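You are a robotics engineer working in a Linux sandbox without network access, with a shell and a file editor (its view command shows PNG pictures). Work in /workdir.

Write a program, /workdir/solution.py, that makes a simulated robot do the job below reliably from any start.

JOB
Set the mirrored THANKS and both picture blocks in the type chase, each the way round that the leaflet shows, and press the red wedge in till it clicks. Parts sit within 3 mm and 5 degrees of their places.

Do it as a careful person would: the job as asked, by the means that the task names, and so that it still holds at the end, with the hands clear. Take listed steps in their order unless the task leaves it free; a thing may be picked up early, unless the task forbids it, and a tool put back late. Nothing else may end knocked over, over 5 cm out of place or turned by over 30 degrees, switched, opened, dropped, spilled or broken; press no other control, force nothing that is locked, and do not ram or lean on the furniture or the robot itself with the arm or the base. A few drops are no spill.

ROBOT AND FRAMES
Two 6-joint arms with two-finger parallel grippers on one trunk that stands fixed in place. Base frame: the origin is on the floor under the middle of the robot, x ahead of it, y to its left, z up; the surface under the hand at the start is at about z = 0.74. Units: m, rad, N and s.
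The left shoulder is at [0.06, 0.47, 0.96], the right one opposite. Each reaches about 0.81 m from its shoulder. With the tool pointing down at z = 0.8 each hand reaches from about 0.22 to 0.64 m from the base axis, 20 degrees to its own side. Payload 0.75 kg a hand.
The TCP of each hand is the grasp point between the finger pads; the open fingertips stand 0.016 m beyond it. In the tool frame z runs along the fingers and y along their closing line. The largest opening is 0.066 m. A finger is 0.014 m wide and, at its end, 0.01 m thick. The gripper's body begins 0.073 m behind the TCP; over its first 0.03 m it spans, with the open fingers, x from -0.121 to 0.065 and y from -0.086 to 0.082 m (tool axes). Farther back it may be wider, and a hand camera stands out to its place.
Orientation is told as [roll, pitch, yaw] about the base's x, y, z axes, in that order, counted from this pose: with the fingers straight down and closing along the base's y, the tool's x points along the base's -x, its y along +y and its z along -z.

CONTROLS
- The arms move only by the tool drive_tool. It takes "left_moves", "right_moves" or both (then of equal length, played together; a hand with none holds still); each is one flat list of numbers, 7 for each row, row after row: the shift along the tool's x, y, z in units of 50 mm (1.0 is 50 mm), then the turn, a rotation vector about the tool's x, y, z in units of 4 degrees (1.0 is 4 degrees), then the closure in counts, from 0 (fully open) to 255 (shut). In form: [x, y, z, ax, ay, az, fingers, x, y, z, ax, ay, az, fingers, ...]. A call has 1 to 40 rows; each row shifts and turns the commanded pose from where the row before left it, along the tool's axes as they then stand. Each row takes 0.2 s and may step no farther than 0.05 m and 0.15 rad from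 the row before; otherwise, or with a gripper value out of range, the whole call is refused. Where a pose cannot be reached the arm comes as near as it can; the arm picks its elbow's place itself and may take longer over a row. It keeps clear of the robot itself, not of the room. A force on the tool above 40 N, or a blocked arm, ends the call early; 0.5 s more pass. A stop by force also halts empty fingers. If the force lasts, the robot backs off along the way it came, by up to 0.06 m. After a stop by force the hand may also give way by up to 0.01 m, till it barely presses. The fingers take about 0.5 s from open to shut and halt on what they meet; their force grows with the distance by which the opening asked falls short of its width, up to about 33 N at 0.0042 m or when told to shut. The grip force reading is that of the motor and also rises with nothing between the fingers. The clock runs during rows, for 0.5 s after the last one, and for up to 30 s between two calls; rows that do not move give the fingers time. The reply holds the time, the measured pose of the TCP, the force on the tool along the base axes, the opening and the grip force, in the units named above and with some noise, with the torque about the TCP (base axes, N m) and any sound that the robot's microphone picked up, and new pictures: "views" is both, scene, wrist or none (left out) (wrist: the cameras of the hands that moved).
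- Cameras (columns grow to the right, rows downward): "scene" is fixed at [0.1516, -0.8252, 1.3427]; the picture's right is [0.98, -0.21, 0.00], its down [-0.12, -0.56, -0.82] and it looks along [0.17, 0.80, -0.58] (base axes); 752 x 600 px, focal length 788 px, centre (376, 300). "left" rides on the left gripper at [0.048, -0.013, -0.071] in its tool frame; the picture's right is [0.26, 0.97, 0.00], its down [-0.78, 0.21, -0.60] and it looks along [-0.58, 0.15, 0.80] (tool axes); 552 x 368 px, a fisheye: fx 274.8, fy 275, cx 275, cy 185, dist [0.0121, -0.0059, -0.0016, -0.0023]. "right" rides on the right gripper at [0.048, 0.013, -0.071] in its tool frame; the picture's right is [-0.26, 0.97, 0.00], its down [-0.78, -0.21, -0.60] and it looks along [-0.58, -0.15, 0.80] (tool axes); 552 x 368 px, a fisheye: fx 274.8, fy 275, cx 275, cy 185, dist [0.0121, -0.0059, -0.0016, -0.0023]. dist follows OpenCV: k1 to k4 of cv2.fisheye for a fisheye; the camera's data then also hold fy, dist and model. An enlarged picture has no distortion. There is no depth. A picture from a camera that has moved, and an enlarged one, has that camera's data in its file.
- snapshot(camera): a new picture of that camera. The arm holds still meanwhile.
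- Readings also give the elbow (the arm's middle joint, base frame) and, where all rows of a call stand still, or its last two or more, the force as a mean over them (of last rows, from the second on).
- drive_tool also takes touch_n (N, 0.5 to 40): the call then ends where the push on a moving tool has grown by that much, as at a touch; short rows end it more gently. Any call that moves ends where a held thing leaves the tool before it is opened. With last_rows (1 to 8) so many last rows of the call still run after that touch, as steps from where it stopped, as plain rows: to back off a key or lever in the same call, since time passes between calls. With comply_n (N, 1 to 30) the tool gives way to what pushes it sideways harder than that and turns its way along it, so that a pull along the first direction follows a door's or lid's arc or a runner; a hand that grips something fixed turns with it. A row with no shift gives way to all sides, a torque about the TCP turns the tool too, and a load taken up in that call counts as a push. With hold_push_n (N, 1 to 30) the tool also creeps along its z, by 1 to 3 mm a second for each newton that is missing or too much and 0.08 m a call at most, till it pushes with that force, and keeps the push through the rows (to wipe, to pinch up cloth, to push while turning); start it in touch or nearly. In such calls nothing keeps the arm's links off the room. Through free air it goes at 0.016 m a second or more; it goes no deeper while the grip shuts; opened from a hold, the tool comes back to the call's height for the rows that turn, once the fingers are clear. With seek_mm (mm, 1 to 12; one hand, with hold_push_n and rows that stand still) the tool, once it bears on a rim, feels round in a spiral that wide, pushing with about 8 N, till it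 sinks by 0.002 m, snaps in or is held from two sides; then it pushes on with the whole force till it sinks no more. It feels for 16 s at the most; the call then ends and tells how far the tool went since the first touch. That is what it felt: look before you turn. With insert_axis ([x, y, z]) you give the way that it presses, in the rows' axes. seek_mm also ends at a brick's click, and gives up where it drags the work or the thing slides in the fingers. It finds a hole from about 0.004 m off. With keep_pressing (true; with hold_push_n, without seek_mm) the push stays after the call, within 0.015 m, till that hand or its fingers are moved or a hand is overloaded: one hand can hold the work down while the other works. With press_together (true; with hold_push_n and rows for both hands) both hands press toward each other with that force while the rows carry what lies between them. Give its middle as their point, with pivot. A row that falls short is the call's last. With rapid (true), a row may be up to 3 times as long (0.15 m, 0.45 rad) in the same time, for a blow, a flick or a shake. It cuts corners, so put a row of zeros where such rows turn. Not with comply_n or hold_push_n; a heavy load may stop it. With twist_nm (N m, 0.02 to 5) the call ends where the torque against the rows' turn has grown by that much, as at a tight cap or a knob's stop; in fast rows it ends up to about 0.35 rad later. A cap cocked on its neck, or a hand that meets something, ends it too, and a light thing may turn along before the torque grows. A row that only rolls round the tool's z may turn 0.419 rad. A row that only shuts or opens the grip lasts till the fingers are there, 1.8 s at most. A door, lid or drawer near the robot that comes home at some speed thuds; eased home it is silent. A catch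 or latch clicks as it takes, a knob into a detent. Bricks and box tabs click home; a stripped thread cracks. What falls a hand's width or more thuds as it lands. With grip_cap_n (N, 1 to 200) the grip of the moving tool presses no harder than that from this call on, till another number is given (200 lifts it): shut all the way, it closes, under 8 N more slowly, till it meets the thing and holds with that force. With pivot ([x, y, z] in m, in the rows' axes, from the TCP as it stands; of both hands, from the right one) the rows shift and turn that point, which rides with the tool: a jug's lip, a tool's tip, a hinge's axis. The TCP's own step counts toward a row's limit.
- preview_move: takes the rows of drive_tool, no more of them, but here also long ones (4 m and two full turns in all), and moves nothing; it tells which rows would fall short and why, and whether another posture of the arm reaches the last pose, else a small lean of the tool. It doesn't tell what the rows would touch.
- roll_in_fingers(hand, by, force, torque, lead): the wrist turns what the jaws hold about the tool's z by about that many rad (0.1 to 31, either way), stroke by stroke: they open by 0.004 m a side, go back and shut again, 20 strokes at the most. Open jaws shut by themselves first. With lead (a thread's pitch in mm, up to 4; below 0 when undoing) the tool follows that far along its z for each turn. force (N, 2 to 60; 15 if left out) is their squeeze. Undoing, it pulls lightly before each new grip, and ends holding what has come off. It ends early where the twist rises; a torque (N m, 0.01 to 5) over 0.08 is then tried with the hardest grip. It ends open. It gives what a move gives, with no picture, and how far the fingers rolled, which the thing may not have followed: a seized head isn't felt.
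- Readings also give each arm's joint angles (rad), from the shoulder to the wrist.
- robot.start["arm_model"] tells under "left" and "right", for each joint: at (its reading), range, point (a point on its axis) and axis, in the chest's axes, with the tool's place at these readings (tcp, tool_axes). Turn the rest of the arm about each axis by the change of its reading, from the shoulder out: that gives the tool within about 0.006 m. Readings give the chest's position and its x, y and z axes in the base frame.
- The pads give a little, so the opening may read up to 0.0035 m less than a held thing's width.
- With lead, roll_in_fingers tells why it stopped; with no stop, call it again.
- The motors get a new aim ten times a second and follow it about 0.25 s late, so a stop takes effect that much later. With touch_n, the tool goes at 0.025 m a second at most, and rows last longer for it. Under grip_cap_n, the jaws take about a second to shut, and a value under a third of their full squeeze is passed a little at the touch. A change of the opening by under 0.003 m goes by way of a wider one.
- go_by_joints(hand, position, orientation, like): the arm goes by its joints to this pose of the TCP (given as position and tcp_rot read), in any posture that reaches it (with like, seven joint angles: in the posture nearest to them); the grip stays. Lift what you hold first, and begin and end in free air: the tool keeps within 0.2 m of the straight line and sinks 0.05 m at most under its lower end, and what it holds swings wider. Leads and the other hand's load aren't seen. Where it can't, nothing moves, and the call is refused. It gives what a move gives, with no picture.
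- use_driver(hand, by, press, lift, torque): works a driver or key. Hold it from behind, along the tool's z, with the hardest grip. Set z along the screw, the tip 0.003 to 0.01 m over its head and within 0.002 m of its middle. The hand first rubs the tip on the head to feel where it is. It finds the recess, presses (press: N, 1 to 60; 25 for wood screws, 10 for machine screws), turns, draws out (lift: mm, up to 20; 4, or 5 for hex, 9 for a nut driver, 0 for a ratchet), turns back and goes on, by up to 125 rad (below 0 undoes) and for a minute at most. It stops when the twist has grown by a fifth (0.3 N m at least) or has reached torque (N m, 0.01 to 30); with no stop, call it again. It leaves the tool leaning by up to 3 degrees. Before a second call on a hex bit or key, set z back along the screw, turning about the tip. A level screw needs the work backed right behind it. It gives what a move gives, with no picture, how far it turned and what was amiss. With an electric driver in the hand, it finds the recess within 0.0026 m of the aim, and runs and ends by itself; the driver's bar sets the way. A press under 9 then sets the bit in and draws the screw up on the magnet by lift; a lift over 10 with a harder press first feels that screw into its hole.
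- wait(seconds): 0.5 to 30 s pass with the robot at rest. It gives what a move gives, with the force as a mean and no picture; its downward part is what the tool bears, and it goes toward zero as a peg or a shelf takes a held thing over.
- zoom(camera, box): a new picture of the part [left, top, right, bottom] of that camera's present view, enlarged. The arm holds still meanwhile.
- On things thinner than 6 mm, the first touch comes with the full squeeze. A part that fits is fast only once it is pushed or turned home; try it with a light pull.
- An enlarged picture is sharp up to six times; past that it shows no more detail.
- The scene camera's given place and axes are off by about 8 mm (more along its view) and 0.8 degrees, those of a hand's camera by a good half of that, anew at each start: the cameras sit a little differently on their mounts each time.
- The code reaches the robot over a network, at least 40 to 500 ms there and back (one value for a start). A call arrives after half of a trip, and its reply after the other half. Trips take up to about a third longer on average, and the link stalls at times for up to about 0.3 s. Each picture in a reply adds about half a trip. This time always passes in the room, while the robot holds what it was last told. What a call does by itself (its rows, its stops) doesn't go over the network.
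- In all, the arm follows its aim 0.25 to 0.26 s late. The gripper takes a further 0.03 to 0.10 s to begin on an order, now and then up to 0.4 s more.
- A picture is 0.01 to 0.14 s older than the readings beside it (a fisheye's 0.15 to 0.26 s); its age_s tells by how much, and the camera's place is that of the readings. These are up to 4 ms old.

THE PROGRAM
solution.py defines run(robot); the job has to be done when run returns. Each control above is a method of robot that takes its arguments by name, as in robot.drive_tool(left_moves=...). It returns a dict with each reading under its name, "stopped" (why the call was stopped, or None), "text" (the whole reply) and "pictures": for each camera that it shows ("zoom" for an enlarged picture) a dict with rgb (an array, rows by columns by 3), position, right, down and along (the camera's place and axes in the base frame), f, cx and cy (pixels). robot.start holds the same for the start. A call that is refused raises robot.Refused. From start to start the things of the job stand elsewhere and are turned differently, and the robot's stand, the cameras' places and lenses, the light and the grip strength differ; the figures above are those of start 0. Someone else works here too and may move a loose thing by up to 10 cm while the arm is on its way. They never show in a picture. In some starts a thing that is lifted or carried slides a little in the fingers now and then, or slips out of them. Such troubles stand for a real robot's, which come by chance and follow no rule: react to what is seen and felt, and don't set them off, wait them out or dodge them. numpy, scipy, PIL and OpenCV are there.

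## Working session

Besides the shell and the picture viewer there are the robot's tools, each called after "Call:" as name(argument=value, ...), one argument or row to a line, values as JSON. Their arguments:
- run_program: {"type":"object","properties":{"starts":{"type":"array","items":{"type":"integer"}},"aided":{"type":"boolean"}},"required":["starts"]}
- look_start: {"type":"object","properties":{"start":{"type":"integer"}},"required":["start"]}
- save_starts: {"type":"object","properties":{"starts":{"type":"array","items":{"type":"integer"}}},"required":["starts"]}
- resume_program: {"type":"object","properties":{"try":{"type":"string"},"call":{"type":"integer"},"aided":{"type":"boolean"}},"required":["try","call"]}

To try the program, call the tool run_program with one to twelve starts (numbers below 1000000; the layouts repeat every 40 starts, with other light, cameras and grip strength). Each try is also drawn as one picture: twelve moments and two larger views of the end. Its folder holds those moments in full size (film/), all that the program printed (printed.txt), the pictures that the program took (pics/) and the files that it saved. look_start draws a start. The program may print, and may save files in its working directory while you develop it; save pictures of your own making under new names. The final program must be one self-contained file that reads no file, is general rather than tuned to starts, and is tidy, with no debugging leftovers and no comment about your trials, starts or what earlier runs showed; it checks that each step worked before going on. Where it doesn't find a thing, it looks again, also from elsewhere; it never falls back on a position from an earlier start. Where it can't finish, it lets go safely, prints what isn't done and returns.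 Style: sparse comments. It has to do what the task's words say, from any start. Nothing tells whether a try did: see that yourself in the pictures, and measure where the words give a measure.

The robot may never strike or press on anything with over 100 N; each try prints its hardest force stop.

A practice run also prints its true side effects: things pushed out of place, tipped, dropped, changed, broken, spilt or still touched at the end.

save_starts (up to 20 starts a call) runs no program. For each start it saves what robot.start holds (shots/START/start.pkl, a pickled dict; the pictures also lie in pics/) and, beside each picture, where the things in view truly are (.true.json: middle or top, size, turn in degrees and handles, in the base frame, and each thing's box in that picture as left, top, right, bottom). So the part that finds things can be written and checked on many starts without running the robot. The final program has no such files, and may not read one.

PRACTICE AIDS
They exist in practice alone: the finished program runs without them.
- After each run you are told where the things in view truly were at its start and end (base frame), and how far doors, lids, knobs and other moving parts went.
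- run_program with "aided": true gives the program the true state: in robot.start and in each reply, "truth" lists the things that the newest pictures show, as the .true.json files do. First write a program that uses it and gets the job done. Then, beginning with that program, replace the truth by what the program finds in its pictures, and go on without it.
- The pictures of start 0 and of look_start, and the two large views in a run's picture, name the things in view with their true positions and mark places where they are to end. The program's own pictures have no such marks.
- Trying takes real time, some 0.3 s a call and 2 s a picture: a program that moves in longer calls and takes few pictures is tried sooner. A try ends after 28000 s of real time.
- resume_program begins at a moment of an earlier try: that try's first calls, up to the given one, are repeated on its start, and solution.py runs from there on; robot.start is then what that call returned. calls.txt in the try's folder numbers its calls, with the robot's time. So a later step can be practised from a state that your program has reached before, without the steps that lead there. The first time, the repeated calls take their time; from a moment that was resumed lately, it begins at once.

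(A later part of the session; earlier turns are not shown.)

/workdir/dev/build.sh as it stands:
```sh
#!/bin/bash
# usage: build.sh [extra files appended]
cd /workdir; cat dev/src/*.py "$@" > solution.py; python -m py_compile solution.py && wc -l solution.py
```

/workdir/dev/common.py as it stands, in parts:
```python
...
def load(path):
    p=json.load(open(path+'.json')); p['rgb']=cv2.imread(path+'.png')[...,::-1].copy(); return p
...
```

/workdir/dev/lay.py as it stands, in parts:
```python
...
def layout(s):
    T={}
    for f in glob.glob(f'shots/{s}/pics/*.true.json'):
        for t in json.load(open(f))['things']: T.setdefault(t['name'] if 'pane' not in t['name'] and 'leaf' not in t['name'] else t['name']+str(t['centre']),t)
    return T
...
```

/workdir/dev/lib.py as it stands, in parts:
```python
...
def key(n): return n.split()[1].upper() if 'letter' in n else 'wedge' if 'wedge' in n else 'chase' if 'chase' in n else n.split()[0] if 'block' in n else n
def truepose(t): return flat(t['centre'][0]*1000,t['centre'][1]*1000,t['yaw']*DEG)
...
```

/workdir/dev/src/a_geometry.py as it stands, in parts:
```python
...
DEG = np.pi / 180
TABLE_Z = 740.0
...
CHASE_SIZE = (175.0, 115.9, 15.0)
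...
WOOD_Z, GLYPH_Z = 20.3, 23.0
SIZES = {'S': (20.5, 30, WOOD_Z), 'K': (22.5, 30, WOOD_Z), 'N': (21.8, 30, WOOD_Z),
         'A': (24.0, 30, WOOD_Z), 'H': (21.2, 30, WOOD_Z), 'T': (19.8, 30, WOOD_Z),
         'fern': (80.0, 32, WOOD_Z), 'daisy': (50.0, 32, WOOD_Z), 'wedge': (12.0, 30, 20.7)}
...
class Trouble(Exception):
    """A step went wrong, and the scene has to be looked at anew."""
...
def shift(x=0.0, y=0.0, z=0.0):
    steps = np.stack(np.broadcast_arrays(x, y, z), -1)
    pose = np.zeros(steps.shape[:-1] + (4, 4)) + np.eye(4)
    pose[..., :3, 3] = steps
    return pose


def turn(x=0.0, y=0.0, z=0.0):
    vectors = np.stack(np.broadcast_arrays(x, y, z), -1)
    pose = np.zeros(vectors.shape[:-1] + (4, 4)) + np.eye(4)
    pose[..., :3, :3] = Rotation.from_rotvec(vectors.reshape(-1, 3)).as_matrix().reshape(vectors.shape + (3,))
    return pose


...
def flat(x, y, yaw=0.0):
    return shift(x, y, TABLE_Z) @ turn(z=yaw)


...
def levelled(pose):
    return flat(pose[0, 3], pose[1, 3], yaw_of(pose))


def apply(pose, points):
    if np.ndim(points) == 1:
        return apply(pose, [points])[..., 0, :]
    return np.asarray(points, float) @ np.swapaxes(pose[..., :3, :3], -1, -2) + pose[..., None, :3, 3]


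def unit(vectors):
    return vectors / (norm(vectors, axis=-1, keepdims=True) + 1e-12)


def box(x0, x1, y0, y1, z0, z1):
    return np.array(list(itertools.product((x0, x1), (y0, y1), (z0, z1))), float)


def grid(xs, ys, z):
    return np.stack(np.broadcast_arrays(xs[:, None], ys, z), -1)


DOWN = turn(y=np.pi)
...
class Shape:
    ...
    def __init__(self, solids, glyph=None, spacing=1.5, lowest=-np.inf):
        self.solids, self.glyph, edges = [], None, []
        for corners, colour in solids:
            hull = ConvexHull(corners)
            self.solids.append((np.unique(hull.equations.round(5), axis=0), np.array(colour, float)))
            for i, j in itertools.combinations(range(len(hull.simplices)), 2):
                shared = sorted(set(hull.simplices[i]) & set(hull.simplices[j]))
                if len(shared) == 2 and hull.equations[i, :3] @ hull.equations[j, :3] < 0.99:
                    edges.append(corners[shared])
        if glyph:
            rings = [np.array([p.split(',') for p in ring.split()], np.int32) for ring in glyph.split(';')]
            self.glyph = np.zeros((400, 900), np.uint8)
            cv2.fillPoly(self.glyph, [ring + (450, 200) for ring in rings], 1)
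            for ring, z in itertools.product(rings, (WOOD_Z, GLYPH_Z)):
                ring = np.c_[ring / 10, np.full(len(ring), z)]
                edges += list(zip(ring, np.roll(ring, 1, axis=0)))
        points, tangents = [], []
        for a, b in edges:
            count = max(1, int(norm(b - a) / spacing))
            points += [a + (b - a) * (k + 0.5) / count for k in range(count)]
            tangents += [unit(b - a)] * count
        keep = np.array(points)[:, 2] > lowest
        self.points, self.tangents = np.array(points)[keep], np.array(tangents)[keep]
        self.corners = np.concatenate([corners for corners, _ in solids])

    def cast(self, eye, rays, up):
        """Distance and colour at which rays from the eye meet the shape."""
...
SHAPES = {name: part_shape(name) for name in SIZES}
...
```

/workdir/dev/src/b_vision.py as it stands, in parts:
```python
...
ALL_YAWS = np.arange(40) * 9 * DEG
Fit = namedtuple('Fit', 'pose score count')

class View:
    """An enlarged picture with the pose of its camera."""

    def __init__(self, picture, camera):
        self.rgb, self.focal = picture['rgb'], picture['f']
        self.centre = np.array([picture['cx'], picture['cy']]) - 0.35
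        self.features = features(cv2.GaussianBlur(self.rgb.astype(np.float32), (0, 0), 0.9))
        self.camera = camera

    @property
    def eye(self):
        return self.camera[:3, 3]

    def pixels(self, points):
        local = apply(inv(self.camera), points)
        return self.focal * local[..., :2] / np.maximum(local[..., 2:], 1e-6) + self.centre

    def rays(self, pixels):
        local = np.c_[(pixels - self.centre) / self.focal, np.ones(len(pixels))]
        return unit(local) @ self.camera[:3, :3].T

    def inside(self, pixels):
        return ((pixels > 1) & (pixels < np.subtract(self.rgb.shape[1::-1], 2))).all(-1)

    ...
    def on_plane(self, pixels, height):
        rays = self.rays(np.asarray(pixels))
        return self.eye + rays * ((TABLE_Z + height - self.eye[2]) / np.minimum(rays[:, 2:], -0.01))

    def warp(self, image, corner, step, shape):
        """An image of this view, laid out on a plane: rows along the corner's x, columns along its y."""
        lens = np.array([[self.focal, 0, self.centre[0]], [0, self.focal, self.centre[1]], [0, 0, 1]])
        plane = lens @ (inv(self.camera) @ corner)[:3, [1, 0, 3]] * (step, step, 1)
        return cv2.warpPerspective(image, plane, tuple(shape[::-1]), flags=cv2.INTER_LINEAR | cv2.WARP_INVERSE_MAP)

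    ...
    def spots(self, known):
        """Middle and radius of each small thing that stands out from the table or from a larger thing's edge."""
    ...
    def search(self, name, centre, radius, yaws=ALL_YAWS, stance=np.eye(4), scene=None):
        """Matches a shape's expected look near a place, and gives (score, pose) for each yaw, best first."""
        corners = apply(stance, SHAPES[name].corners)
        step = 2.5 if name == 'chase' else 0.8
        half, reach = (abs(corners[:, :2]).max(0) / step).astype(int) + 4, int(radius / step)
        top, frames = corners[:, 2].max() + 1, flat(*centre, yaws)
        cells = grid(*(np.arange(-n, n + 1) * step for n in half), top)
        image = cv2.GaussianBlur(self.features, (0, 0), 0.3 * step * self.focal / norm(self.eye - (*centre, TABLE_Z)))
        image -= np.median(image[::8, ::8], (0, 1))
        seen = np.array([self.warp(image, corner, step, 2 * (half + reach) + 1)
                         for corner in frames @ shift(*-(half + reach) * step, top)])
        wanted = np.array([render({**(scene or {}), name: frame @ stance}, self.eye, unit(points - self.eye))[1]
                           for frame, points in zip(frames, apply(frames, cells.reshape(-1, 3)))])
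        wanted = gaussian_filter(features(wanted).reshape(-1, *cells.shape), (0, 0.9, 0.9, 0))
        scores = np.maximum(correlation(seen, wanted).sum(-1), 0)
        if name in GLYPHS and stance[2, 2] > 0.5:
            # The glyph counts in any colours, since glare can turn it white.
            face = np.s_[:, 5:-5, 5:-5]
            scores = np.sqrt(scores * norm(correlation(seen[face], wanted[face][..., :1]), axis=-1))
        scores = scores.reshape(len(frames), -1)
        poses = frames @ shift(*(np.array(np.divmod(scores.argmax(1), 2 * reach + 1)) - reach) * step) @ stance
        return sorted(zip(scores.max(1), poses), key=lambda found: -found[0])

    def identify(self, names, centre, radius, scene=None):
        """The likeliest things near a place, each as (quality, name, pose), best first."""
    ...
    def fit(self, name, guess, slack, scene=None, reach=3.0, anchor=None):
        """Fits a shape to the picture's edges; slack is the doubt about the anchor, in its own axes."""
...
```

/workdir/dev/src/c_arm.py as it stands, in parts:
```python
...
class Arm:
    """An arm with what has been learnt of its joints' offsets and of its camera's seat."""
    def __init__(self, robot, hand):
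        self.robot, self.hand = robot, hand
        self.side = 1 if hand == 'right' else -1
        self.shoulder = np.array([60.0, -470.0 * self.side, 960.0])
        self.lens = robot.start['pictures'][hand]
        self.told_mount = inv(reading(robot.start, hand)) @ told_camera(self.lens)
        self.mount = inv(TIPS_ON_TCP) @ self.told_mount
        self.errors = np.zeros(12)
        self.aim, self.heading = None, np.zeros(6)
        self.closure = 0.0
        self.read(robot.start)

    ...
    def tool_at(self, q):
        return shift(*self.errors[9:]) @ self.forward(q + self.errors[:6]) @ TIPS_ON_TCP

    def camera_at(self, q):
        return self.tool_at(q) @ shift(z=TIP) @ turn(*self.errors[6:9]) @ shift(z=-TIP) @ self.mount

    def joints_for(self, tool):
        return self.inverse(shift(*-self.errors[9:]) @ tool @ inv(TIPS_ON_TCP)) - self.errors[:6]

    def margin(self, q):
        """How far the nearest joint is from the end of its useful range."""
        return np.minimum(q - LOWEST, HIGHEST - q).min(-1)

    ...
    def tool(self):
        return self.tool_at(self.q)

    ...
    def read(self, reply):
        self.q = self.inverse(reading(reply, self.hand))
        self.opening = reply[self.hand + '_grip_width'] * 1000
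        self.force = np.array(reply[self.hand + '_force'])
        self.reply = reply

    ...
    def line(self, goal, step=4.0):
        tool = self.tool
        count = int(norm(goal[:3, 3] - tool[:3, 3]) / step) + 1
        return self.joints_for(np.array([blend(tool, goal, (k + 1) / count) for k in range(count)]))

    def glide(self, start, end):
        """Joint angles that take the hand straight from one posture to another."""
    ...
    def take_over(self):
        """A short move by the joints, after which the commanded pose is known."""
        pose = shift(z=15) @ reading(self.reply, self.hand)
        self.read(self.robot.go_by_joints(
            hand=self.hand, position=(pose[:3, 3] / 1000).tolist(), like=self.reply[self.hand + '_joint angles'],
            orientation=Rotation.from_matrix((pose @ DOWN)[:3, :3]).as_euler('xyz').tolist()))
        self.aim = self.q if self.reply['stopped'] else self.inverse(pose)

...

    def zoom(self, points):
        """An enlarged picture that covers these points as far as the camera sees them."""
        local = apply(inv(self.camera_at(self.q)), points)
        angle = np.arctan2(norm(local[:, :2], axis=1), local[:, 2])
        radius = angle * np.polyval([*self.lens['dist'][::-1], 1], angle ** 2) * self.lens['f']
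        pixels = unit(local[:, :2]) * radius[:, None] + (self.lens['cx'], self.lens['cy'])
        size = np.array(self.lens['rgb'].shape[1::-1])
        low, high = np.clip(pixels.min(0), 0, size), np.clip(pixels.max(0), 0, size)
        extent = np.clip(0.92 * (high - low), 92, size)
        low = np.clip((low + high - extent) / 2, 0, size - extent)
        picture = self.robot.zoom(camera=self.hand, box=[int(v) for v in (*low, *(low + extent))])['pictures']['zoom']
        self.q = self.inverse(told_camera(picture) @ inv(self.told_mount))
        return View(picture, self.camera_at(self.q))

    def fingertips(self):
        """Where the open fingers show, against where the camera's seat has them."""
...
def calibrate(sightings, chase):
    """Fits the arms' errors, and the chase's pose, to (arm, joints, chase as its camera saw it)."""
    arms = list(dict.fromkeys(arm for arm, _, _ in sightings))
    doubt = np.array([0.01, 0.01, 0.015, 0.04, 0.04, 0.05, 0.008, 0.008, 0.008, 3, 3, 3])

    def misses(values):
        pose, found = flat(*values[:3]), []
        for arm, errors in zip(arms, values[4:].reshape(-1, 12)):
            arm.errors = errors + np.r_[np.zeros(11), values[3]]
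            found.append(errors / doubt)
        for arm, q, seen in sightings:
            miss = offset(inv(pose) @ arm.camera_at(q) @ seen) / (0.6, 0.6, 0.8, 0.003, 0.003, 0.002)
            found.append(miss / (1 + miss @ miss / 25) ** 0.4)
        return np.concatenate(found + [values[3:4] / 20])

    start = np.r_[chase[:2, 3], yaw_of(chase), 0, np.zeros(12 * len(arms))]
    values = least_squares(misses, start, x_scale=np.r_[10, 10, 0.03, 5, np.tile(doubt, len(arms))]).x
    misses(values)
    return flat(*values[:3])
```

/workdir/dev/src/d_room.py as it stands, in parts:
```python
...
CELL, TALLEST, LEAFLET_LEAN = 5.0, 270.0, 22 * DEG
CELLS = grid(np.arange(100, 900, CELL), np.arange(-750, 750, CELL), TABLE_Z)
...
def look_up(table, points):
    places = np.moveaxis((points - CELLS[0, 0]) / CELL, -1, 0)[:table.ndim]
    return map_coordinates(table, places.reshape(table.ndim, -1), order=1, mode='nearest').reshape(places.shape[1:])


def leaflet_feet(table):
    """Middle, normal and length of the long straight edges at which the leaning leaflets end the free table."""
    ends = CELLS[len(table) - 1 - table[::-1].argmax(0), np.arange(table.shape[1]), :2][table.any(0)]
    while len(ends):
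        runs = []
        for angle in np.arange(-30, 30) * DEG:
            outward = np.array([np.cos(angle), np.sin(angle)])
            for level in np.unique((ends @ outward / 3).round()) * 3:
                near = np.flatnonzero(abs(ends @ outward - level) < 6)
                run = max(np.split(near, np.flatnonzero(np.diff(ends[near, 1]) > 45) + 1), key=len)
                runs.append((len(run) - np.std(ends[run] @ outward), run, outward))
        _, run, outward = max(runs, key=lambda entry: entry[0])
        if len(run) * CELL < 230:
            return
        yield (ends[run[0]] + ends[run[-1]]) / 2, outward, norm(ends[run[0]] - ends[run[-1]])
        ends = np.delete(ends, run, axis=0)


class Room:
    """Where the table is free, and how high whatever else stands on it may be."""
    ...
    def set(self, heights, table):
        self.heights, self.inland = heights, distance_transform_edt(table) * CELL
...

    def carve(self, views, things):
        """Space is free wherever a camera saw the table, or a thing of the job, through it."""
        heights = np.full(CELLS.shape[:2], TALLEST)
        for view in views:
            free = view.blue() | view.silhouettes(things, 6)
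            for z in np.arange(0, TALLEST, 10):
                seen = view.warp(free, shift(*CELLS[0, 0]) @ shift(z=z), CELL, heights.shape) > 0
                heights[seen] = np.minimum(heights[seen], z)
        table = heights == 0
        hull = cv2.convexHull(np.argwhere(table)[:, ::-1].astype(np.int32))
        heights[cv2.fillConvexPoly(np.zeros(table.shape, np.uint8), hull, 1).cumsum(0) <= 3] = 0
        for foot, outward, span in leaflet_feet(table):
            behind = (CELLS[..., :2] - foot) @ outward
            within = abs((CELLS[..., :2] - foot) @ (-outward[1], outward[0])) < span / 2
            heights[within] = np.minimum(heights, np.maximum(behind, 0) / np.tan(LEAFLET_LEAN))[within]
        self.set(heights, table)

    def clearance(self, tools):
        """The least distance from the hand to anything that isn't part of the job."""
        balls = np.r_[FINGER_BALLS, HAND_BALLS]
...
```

View /workdir/v/a.png

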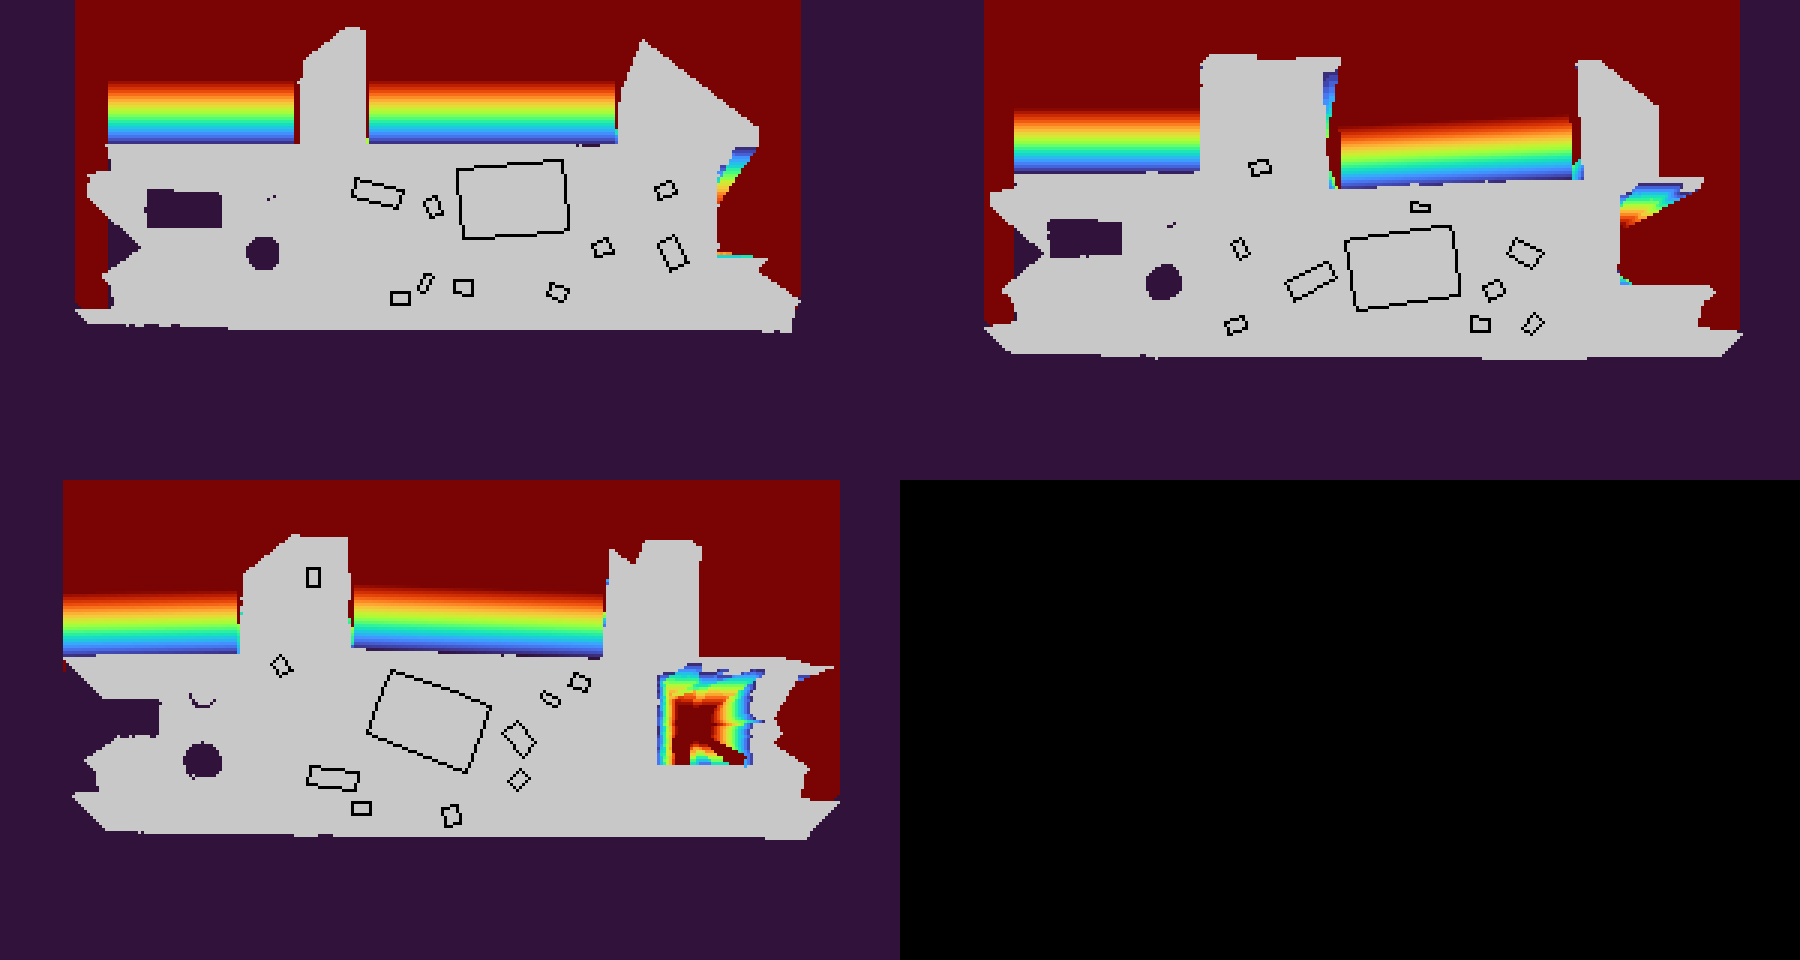

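```bash
cd /workdir; python - <<'E'
p='dev/src/d_room.py'; s=open(p).read()
a=s.index('        table = heights == 0'); b=s.index('        self.set(heights, table)\n\n    def clearance')
s=s[:a]+'''        table = heights == 0
        hull = cv2.convexHull(np.argwhere(table)[:, ::-1].astype(np.int32))
        depth = cv2.fillConvexPoly(np.zeros(table.shape, np.uint8), hull, 1).cumsum(0)
        heights[(depth <= 3) & (depth[-1] > 20)] = 0
        for foot, outward, span in leaflet_feet(table):
            behind = (CELLS[..., :2] - foot) @ outward
            within = (behind > 0) & (abs((CELLS[..., :2] - foot) @ (-outward[1], outward[0])) < span / 2 + CELL)
            heights[within] = np.minimum(heights, behind / np.tan(LEAFLET_LEAN))[within]
'''+s[b:]
open(p,'w').write(s)
p='dev/src/c_arm.py'; s=open(p).read()
s=s.replace("        return View(picture, self.camera_at(self.q))","        return View(picture, self.camera_at(self.q), self, self.q)")
s=s.replace('''    def zoom(self, points):''','''    def zoom_on(self, point, half):
        """An enlarged picture that reaches this far to each side of a point."""
        return self.zoom(point + box(-half, half, -half, half, 0, 0) @ self.camera_at(self.q)[:3, :3].T)

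    def zoom(self, points):''')
s=s.replace('''    values = least_squares(misses, start, x_scale=np.r_[10, 10, 0.03, 5, np.tile(doubt, len(arms))]).x
    misses(values)
    return flat(*values[:3])''','''    values = least_squares(misses, start, x_scale=np.r_[10, 10, 0.03, 5, np.tile(doubt, len(arms))]).x
    misses(values)
    return flat(*values[:3])''')
open(p,'w').write(s)
p='dev/src/b_vision.py'; s=open(p).read()
s=s.replace('''    """An enlarged picture with the pose of its camera."""

    def __init__(self, picture, camera):''','''    """An enlarged picture, with the pose of its camera and the arm and joint angles that it was taken with."""

    def __init__(self, picture, camera, arm=None, q=None):''').replace("        self.camera = camera\n","        self.camera, self.arm, self.q = camera, arm, q\n")
s=s.replace("self.warp(image, corner","self.warp(image, corner")
open(p,'w').write(s)
E
cat > dev/src/e_looking.py <<'E'


# ---------------------------------------------------------------- getting about and looking

SURVEY_Z = TABLE_Z + TALLEST + 60


class Scout:
    """Both arms, with what their cameras have found of the room and of the job's things."""

    def __init__(self, robot):
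        self.robot = robot
        self.arms = [Arm(robot, hand) for hand in ('right', 'left')]
        self.room, self.things, self.views = Room(), {}, []

    def route(self, arm, goal, loaded):
        """The shortest way to a posture that keeps clear; a load stays low and over the table."""
        ends = arm.tool_at(np.array([arm.q, goal]))
        need = min(25, *self.room.clearance(ends) - 3)
        ways = [[]]
        for share, back, lift in itertools.product((0.1, 0.5, 0.9), (0, 50, 100, 170), (0, 70, 160, 300)):
            place = ends[0, :3, 3] + share * (ends[1, :3, 3] - ends[0, :3, 3]) + (-back, 0, lift)
            if not loaded or look_up(self.room.inland, place) > 30:
                via = arm.joints_for(shift(*np.minimum(place, (np.inf, np.inf, SURVEY_Z))) @ DOWN)
                ways.append([np.r_[via[:5], roll] for roll in (arm.q[5], goal[5])])
        raised = arm.joints_for(shift(z=np.maximum(SURVEY_Z - ends[:, 2, 3], 0)) @ ends)
        ways += [list(raised)] + [[arm.joints_for(shift(-back) @ end) for end in ends] for back in (50, 100) if not loaded]
        best = []
        for way in ways:
            stops = [arm.q, *way, goal]
            path = np.concatenate([arm.glide(*leg) for leg in zip(stops, stops[1:])])
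            tools = arm.tool_at(path)
            short = max(need - self.room.clearance(tools).min(), 0) + 500 * max(0.02 - arm.margin(path[:-1]).min(initial=1), 0)
            best.append((30 * short + len(path) + loaded * tools[:, 2, 3].max() / 5, path))
            if not way and not short:
                break
        return min(best, key=lambda entry: entry[0])[1]

    def travel(self, arm, goal, loaded=False, **options):
        for other in self.arms:
            if other is not arm and not other.parked:
                self.park(other)
        arm.parked = False
        if not arm.follow(self.route(arm, goal, loaded), rest=2, **options):
            raise Trouble(f'the {arm.hand} arm was stopped on its way: {arm.reply["stopped"]}')

    def park(self, arm):
        arm.follow(self.route(arm, arm.joints_for(shift(260, -470 * arm.side, SURVEY_Z) @ DOWN), False))
        arm.parked = True

    def viewpoint(self, arm, point, distance, side, yaw=None):
        """A posture that shows a point from about this side, in the part of the picture that the fingers leave free."""
        leans = np.arange(-0.75, 0.76, 0.15)
        yaws = np.arange(12) * 30 * DEG if yaw is None else yaw + np.array([-0.2, 0, 0.2])
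        x, y, z, more = np.reshape(np.meshgrid(leans, leans, yaws, np.arange(0, 280, 35)), (4, -1))
        tools = turn(x, y) @ turn(z=z) @ DOWN
        seen = apply(arm.mount, unit(np.array([0, -0.42, 1])) * (distance + more[:, None]))
        tools[:, :3, 3] = point - np.einsum('ijk,ik->ij', tools[:, :3, :3], seen)
        postures = arm.joints_for(tools)
        sight = apply(tools, arm.mount[:3, 3]) - point
        cost = norm(unit(sight)[:, :2] - side, axis=1) + more / 300 + 0.08 * norm(postures - arm.q, axis=1)
        cost[(arm.margin(postures) < 0.08) | (self.room.clearance(tools) < 30) | (tools[:, 2, 3] < TABLE_Z + 70)] = np.inf
        if self.views:
            cost += look_up(self.room.space, point + np.linspace(0.2, 1, 9)[:, None, None] * sight).min(0) < 1
        return cost.min(), postures[cost.argmin()]

    def look(self, arms, point, distance, half, side, yaw=None):
        """Takes the best placed of these arms to view a point of the table."""
        point = np.array([*point[:2], TABLE_Z + 10])
        choices = [(*self.viewpoint(arm, point, distance, side, yaw), arm) for arm in arms]
        cost, posture, arm = min(choices, key=lambda choice: choice[0] + 0.2 * choice[2].parked)
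        if cost == np.inf:
            return None
        self.travel(arm, posture)
        return arm.zoom_on(point, half)

    def scan(self, arm, xs=(380, 600), ys=(90, 290, 480), side=(-0.25, 0)):
        """Pictures of the arm's half of the table."""
        points = [(xs[0], y) for y in ys[::-1]] + [(xs[1], y) for y in ys]
        views = [self.look([arm], (x, -y * arm.side), 380, 190, (side[0], -side[1] * arm.side), 0.27 * arm.side)
                 for x, y in points]
        return [view for view in views if view]

    def seat_camera(self, arm):
        """Measures where the camera sits relative to the fingers, with the table behind them."""
        fits = []
        for x, y in ((250, 200), (250, 60), (330, 130), (330, 300)):
            self.travel(arm, arm.joints_for(shift(x, -y * arm.side, SURVEY_Z - 20) @ DOWN))
            fits.append(arm.fingertips())
            if fits[-1].score > 0.72:
                break
        best = max(fits, key=lambda fit: fit.score)
        if best.score < 0.45:
            raise Trouble(f'the {arm.hand} camera does not make out its fingers')
        arm.mount = inv(best.pose) @ arm.mount

    def find_chase(self, views):
        found = []
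        for view in sorted(views, key=lambda view: abs(view.middle[1])):
            found += view.identify(['chase'], view.middle, 170)[:1]
            if found and found[-1][0] > 0.6:
                break
        quality, _, pose = max(found, key=lambda entry: entry[0], default=(0, None, None))
        if quality < 0.3:
            raise Trouble('the chase is not in sight')
        return levelled(pose)

    def learn_arms(self, chase):
        """Views the chase from several sides with each hand, and so learns how the arms' readings err."""
        views, sightings = [], []
        for arm in self.arms:
            for yaw, x, y in ((-0.5, -0.1, -0.4), (0.2, -0.35, 0.3), (0.8, 0.1, -0.1), (1.4, -0.5, -0.1),
                              (2.2, -0.3, -0.45), (2.8, -0.2, 0.1)):
                view = self.look([arm], chase[:2, 3], 330, 135, (x, y * arm.side), yaw * arm.side)
                found = view.identify(['chase'], chase[:2, 3], 80) if view else []
                if found and found[0][0] > 0.3:
                    views.append(view)
                    sightings.append((arm, view.q, inv(view.camera) @ view.fit('chase', found[0][2], LOOSE, reach=1.5).pose))
        if not sightings:
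            raise Trouble('the chase is not where it was seen')
        chase = calibrate(sightings, chase)
        for arm in self.arms:
            misses = [norm((inv(chase) @ arm.camera_at(q) @ seen)[:3, 3]) for one, q, seen in sightings if one is arm]
            if np.sum(np.less(misses, 3)) < 4:
                raise Trouble(f'the {arm.hand} views of the chase do not agree')
        self.things['chase'] = chase
        return views

    def read_parts(self, views, names):
        """Finds these parts in the views; each goes to the place where it matches best."""
        known, found = {name: pose for name, pose in self.things.items() if name not in names}, []
        for view in views:
            for centre, radius in view.spots(known):
                if not any(quality > 0.62 and norm(pose[:2, 3] - centre) < 12 for quality, _, pose in found):
                    fitting = [name for name in names if SIZES[name][0] < 2.7 * radius]
                    found += view.identify(fitting, centre, max(8, radius - 12))
        placed = {}
        for quality, name, pose in sorted(found, key=lambda entry: -entry[0]):
            if quality > 0.25 and name not in placed and gap(name, levelled(pose), {**known, **placed}) > -3:
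                placed[name] = levelled(pose)
        self.things = {**known, **placed}
        return found

    def survey(self):
        """Learns the arms, finds the things and maps the room."""
        for arm in self.arms:
            arm.take_over()
            arm.follow(arm.line(shift(z=SURVEY_Z - arm.tool[2, 3]) @ arm.tool, 20))
        views = []
        for arm in self.arms:
            self.seat_camera(arm)
            views += self.scan(arm)
        views += self.learn_arms(self.find_chase(views))
        for view in views:
            view.camera = view.arm.camera_at(view.q)
        self.found = self.read_parts(views, list(SIZES))
        self.views = views
        self.room.carve(views, self.things)
E
rm dev/src/g_job.py
python - <<'E'
p='/workdir/dev/src/b_vision.py'; s=open(p).read()
s=s.replace('''    def pixels(self''','''    @property
    def middle(self):
        return self.on_plane([np.divide(self.rgb.shape[1::-1], 2)], 0)[0, :2]

    def pixels(self''',1).replace("Fit = namedtuple","LOOSE = (15, 15, 25, 0.1, 0.1, 0.1)\nFit = namedtuple")
open(p,'w').write(s)
p='/workdir/dev/src/c_arm.py'; s=open(p).read()
s=s.replace("        self.closure = 0.0\n","        self.closure, self.parked = 0.0, False\n")
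open(p,'w').write(s)
p='/workdir/dev/src/d_room.py'; s=open(p).read()
s=s.replace('''def leaflet_feet''','''def distance_to(things, points):
    """How far points are from the nearest of these things, each taken as a box; below 0 inside."""
    least = np.full(points.shape[:-1], 500.0)
    for name, pose in things.items():
        low, high = SHAPES[name].bounds
        beyond = abs(apply(inv(pose), points) - (low + high) / 2) - (high - low) / 2
        least = np.minimum(least, norm(np.maximum(beyond, 0), axis=-1) + np.minimum(beyond.max(-1), 0))
    return least


def footprint(name, poses):
    """Points all over the ground that an upright thing covers, at half the chase's height."""
    low, high = SHAPES[name].bounds
    xs, ys = (np.linspace(a, b, int((b - a) / 7) + 2) for a, b in zip(low[:2], high[:2]))
    return apply(poses, grid(xs, ys, CHASE_SIZE[2] / 2).reshape(-1, 3))


def gap(name, poses, things):
    return distance_to(things, footprint(name, poses)).min(-1)


def leaflet_feet''')
open(p,'w').write(s)
p='/workdir/dev/src/a_geometry.py'; s=open(p).read()
s=s.replace('''        self.corners = np.concatenate([corners for corners, _ in solids])
''','''        self.corners = np.concatenate([corners for corners, _ in solids])
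        self.bounds = self.corners.min(0), self.corners.max(0) + (0, 0, bool(glyph) * (GLYPH_Z - WOOD_Z))
''')
open(p,'w').write(s)
E
cat > dev/x3.py <<'E'

import pickle,time
def dump(job,name='survey.pkl'):
    o=dict(start={k:v for k,v in job.robot.start.items() if k!='pictures'},lens=job.robot.start['pictures'],things=job.things,found=getattr(job,'found',None),
      arms={a.hand:(a.mount,a.errors) for a in job.arms},views=[(v.arm.hand,v.q,dict(rgb=v.rgb,f=v.focal,cx=v.centre[0]+.35,cy=v.centre[1]+.35)) for v in job.views])
    pickle.dump(o,open(name,'wb'))
def run(robot):
    job=Scout(robot); job.survey(); dump(job)
    print({n:round(float(max(q for q,m,p in job.found if m==n)),2) for n in job.things if n!='chase'},round(time.process_time()))
E
cat > dev/sv.py <<'E'
exec(open('/workdir/dev/lib.py').read())
from lay import layout
class R: pass
def restore(folder,cls=None,carve=True):
    o=pickle.load(open(folder+'/survey.pkl','rb')); r=R(); r.start={**o['start'],'pictures':o['lens']}; j=(cls or Scout)(r); A={a.hand:a for a in j.arms}
    for a in j.arms: a.mount,a.errors=o['arms'][a.hand]; a.q=a.joints_for(shift(260,-470*a.side,1070)@DOWN); a.parked=True
    j.things=o['things']; j.found=o['found']
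    j.views=[View(p,A[h].camera_at(q),A[h],q) for h,q,p in o['views']]
    if carve: j.room.carve(j.views,j.things)
    s=int(folder.split('start')[1].strip('/')); T=layout(s%40)
    return j,{key(n):truepose(t) for n,t in T.items() if key(n) in SHAPES}
E
cat > dev/t11.py <<'E'
exec(open('/workdir/dev/lib.py').read())
class R: pass
r=R(); r.start=pickle.load(open('shots/1/start.pkl','rb')); j=Scout(r)
def follow(self,path,**k):
    t=self.tool_at(np.array(path)); print('  ',self.hand,len(path),t[-1,:3,3],t[-1,:3,2],'clear',j.room.clearance(t).min().round(),'margin',self.margin(np.array(path)).min().round(2)); self.q=path[-1]; return True
Arm.follow=follow; Arm.zoom_on=lambda *a:1
for a in j.arms: a.follow(a.line(shift(z=SURVEY_Z-a.tool[2,3])@a.tool,20))
t=time.time()
for a in j.arms: j.scan(a)
a=j.arms[0]
for yaw, x, y in ((-0.5, -0.1, -0.4), (0.2, -0.35, 0.3), (0.8, 0.1, -0.1), (1.4, -0.5, -0.1),(2.2, -0.3, -0.45), (2.8, -0.2, 0.1)):
    print(j.look([a],(490,170),330,135,(x,y),yaw))
print(time.time()-t)
E
python dev/t11.py; dev/build.sh dev/x3.py
```

```text
   right 1 [ 387.3  -372.71 1070.  ] [-0.02 -0.01 -1.  ] clear 46.0 margin 0.54
   left 5 [ 333.69   21.61 1052.85] [-0.01  0.02 -1.  ] clear -14.0 margin -0.25
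   left 19 [ 260.  470. 1070.] [ 0.  0. -1.] clear 30.0 margin 0.25
   right 6 [ 327.65 -480.73 1082.72] [ 0. -0. -1.] clear 49.0 margin 0.52
   right 8 [ 327.65 -290.73 1082.72] [ 0.  0. -1.] clear 59.0 margin 0.52
   right 8 [ 327.65  -90.73 1082.72] [ 0.  0. -1.] clear 59.0 margin 0.34
   right 8 [ 498.71 -139.67 1067.36] [ 0.15  0.15 -0.98] clear 42.0 margin 0.16
   right 8 [ 548.55 -330.14 1080.43] [ 0.    0.15 -0.99] clear 43.0 margin 0.12
   right 7 [ 547.65 -480.73 1082.72] [ 0. -0. -1.] clear 54.0 margin 0.16
   right 14 [ 260. -470. 1070.] [ 0.  0. -1.] clear 46.0 margin 0.33
   left 4 [ 328.21  481.15 1081.11] [ 0.  0. -1.] clear 49.0 margin 0.52
   left 8 [ 328.21  291.15 1081.11] [ 0. -0. -1.] clear 58.0 margin 0.52
   left 8 [ 328.21   91.15 1081.11] [ 0. -0. -1.] clear 58.0 margin 0.35
   left 8 [ 499.5   139.85 1065.81] [ 0.15 -0.15 -0.98] clear 40.0 margin 0.16
   left 8 [ 549.01  330.42 1078.77] [ 0.   -0.15 -0.99] clear 41.0 margin 0.13
   left 7 [ 548.21  481.15 1081.11] [ 0.  0. -1.] clear 53.0 margin 0.17
   left 14 [ 260.  470. 1070.] [ 0.  0. -1.] clear 46.0 margin 0.34
   right 20 [ 442.39  -10.85 1094.11] [-0.    0.56 -0.83] clear 47.0 margin 0.09
1
   right 6 [ 316.02   51.6  1080.3 ] [ 0.29  0.29 -0.91] clear 53.0 margin 0.2
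1
   right 10 [ 441.71  -37.84 1078.41] [ 0.    0.43 -0.9 ] clear 50.0 margin 0.08
1
   right 5 [ 343.14    8.65 1075.24] [ 0.29  0.29 -0.91] clear 48.0 margin 0.25
1
   right 12 [ 360.17    4.7  1080.46] [ 0.43  0.29 -0.86] clear 45.0 margin 0.5
1
   right 7 [ 388.08   44.77 1068.12] [ 0.43  0.29 -0.86] clear 38.0 margin 0.24
1
0.6063034534454346
875 solution.py
```

```bash
cd /workdir; python - <<'E'
p='/workdir/dev/src/e_looking.py'; s=open(p).read()
s=s.replace("            arm.follow(arm.line(shift(z=SURVEY_Z - arm.tool[2, 3]) @ arm.tool, 20))\n","            self.park(arm)\n")
open(p,'w').write(s)
E
sed -i 's/^for a in j.arms: a.follow(a.line.*/for a in j.arms: j.park(a)/' dev/t11.py; python dev/t11.py | head -3; dev/build.sh dev/x3.py
```

```text
   right 7 [ 260. -470. 1070.] [ 0.  0. -1.] clear 43.0 margin 0.51
   left 20 [ 260.  470. 1070.] [ 0.  0. -1.] clear -20.0 margin 0.32
   right 4 [ 327.65 -480.73 1082.72] [ 0. -0. -1.] clear 50.0 margin 0.52
875 solution.py
```

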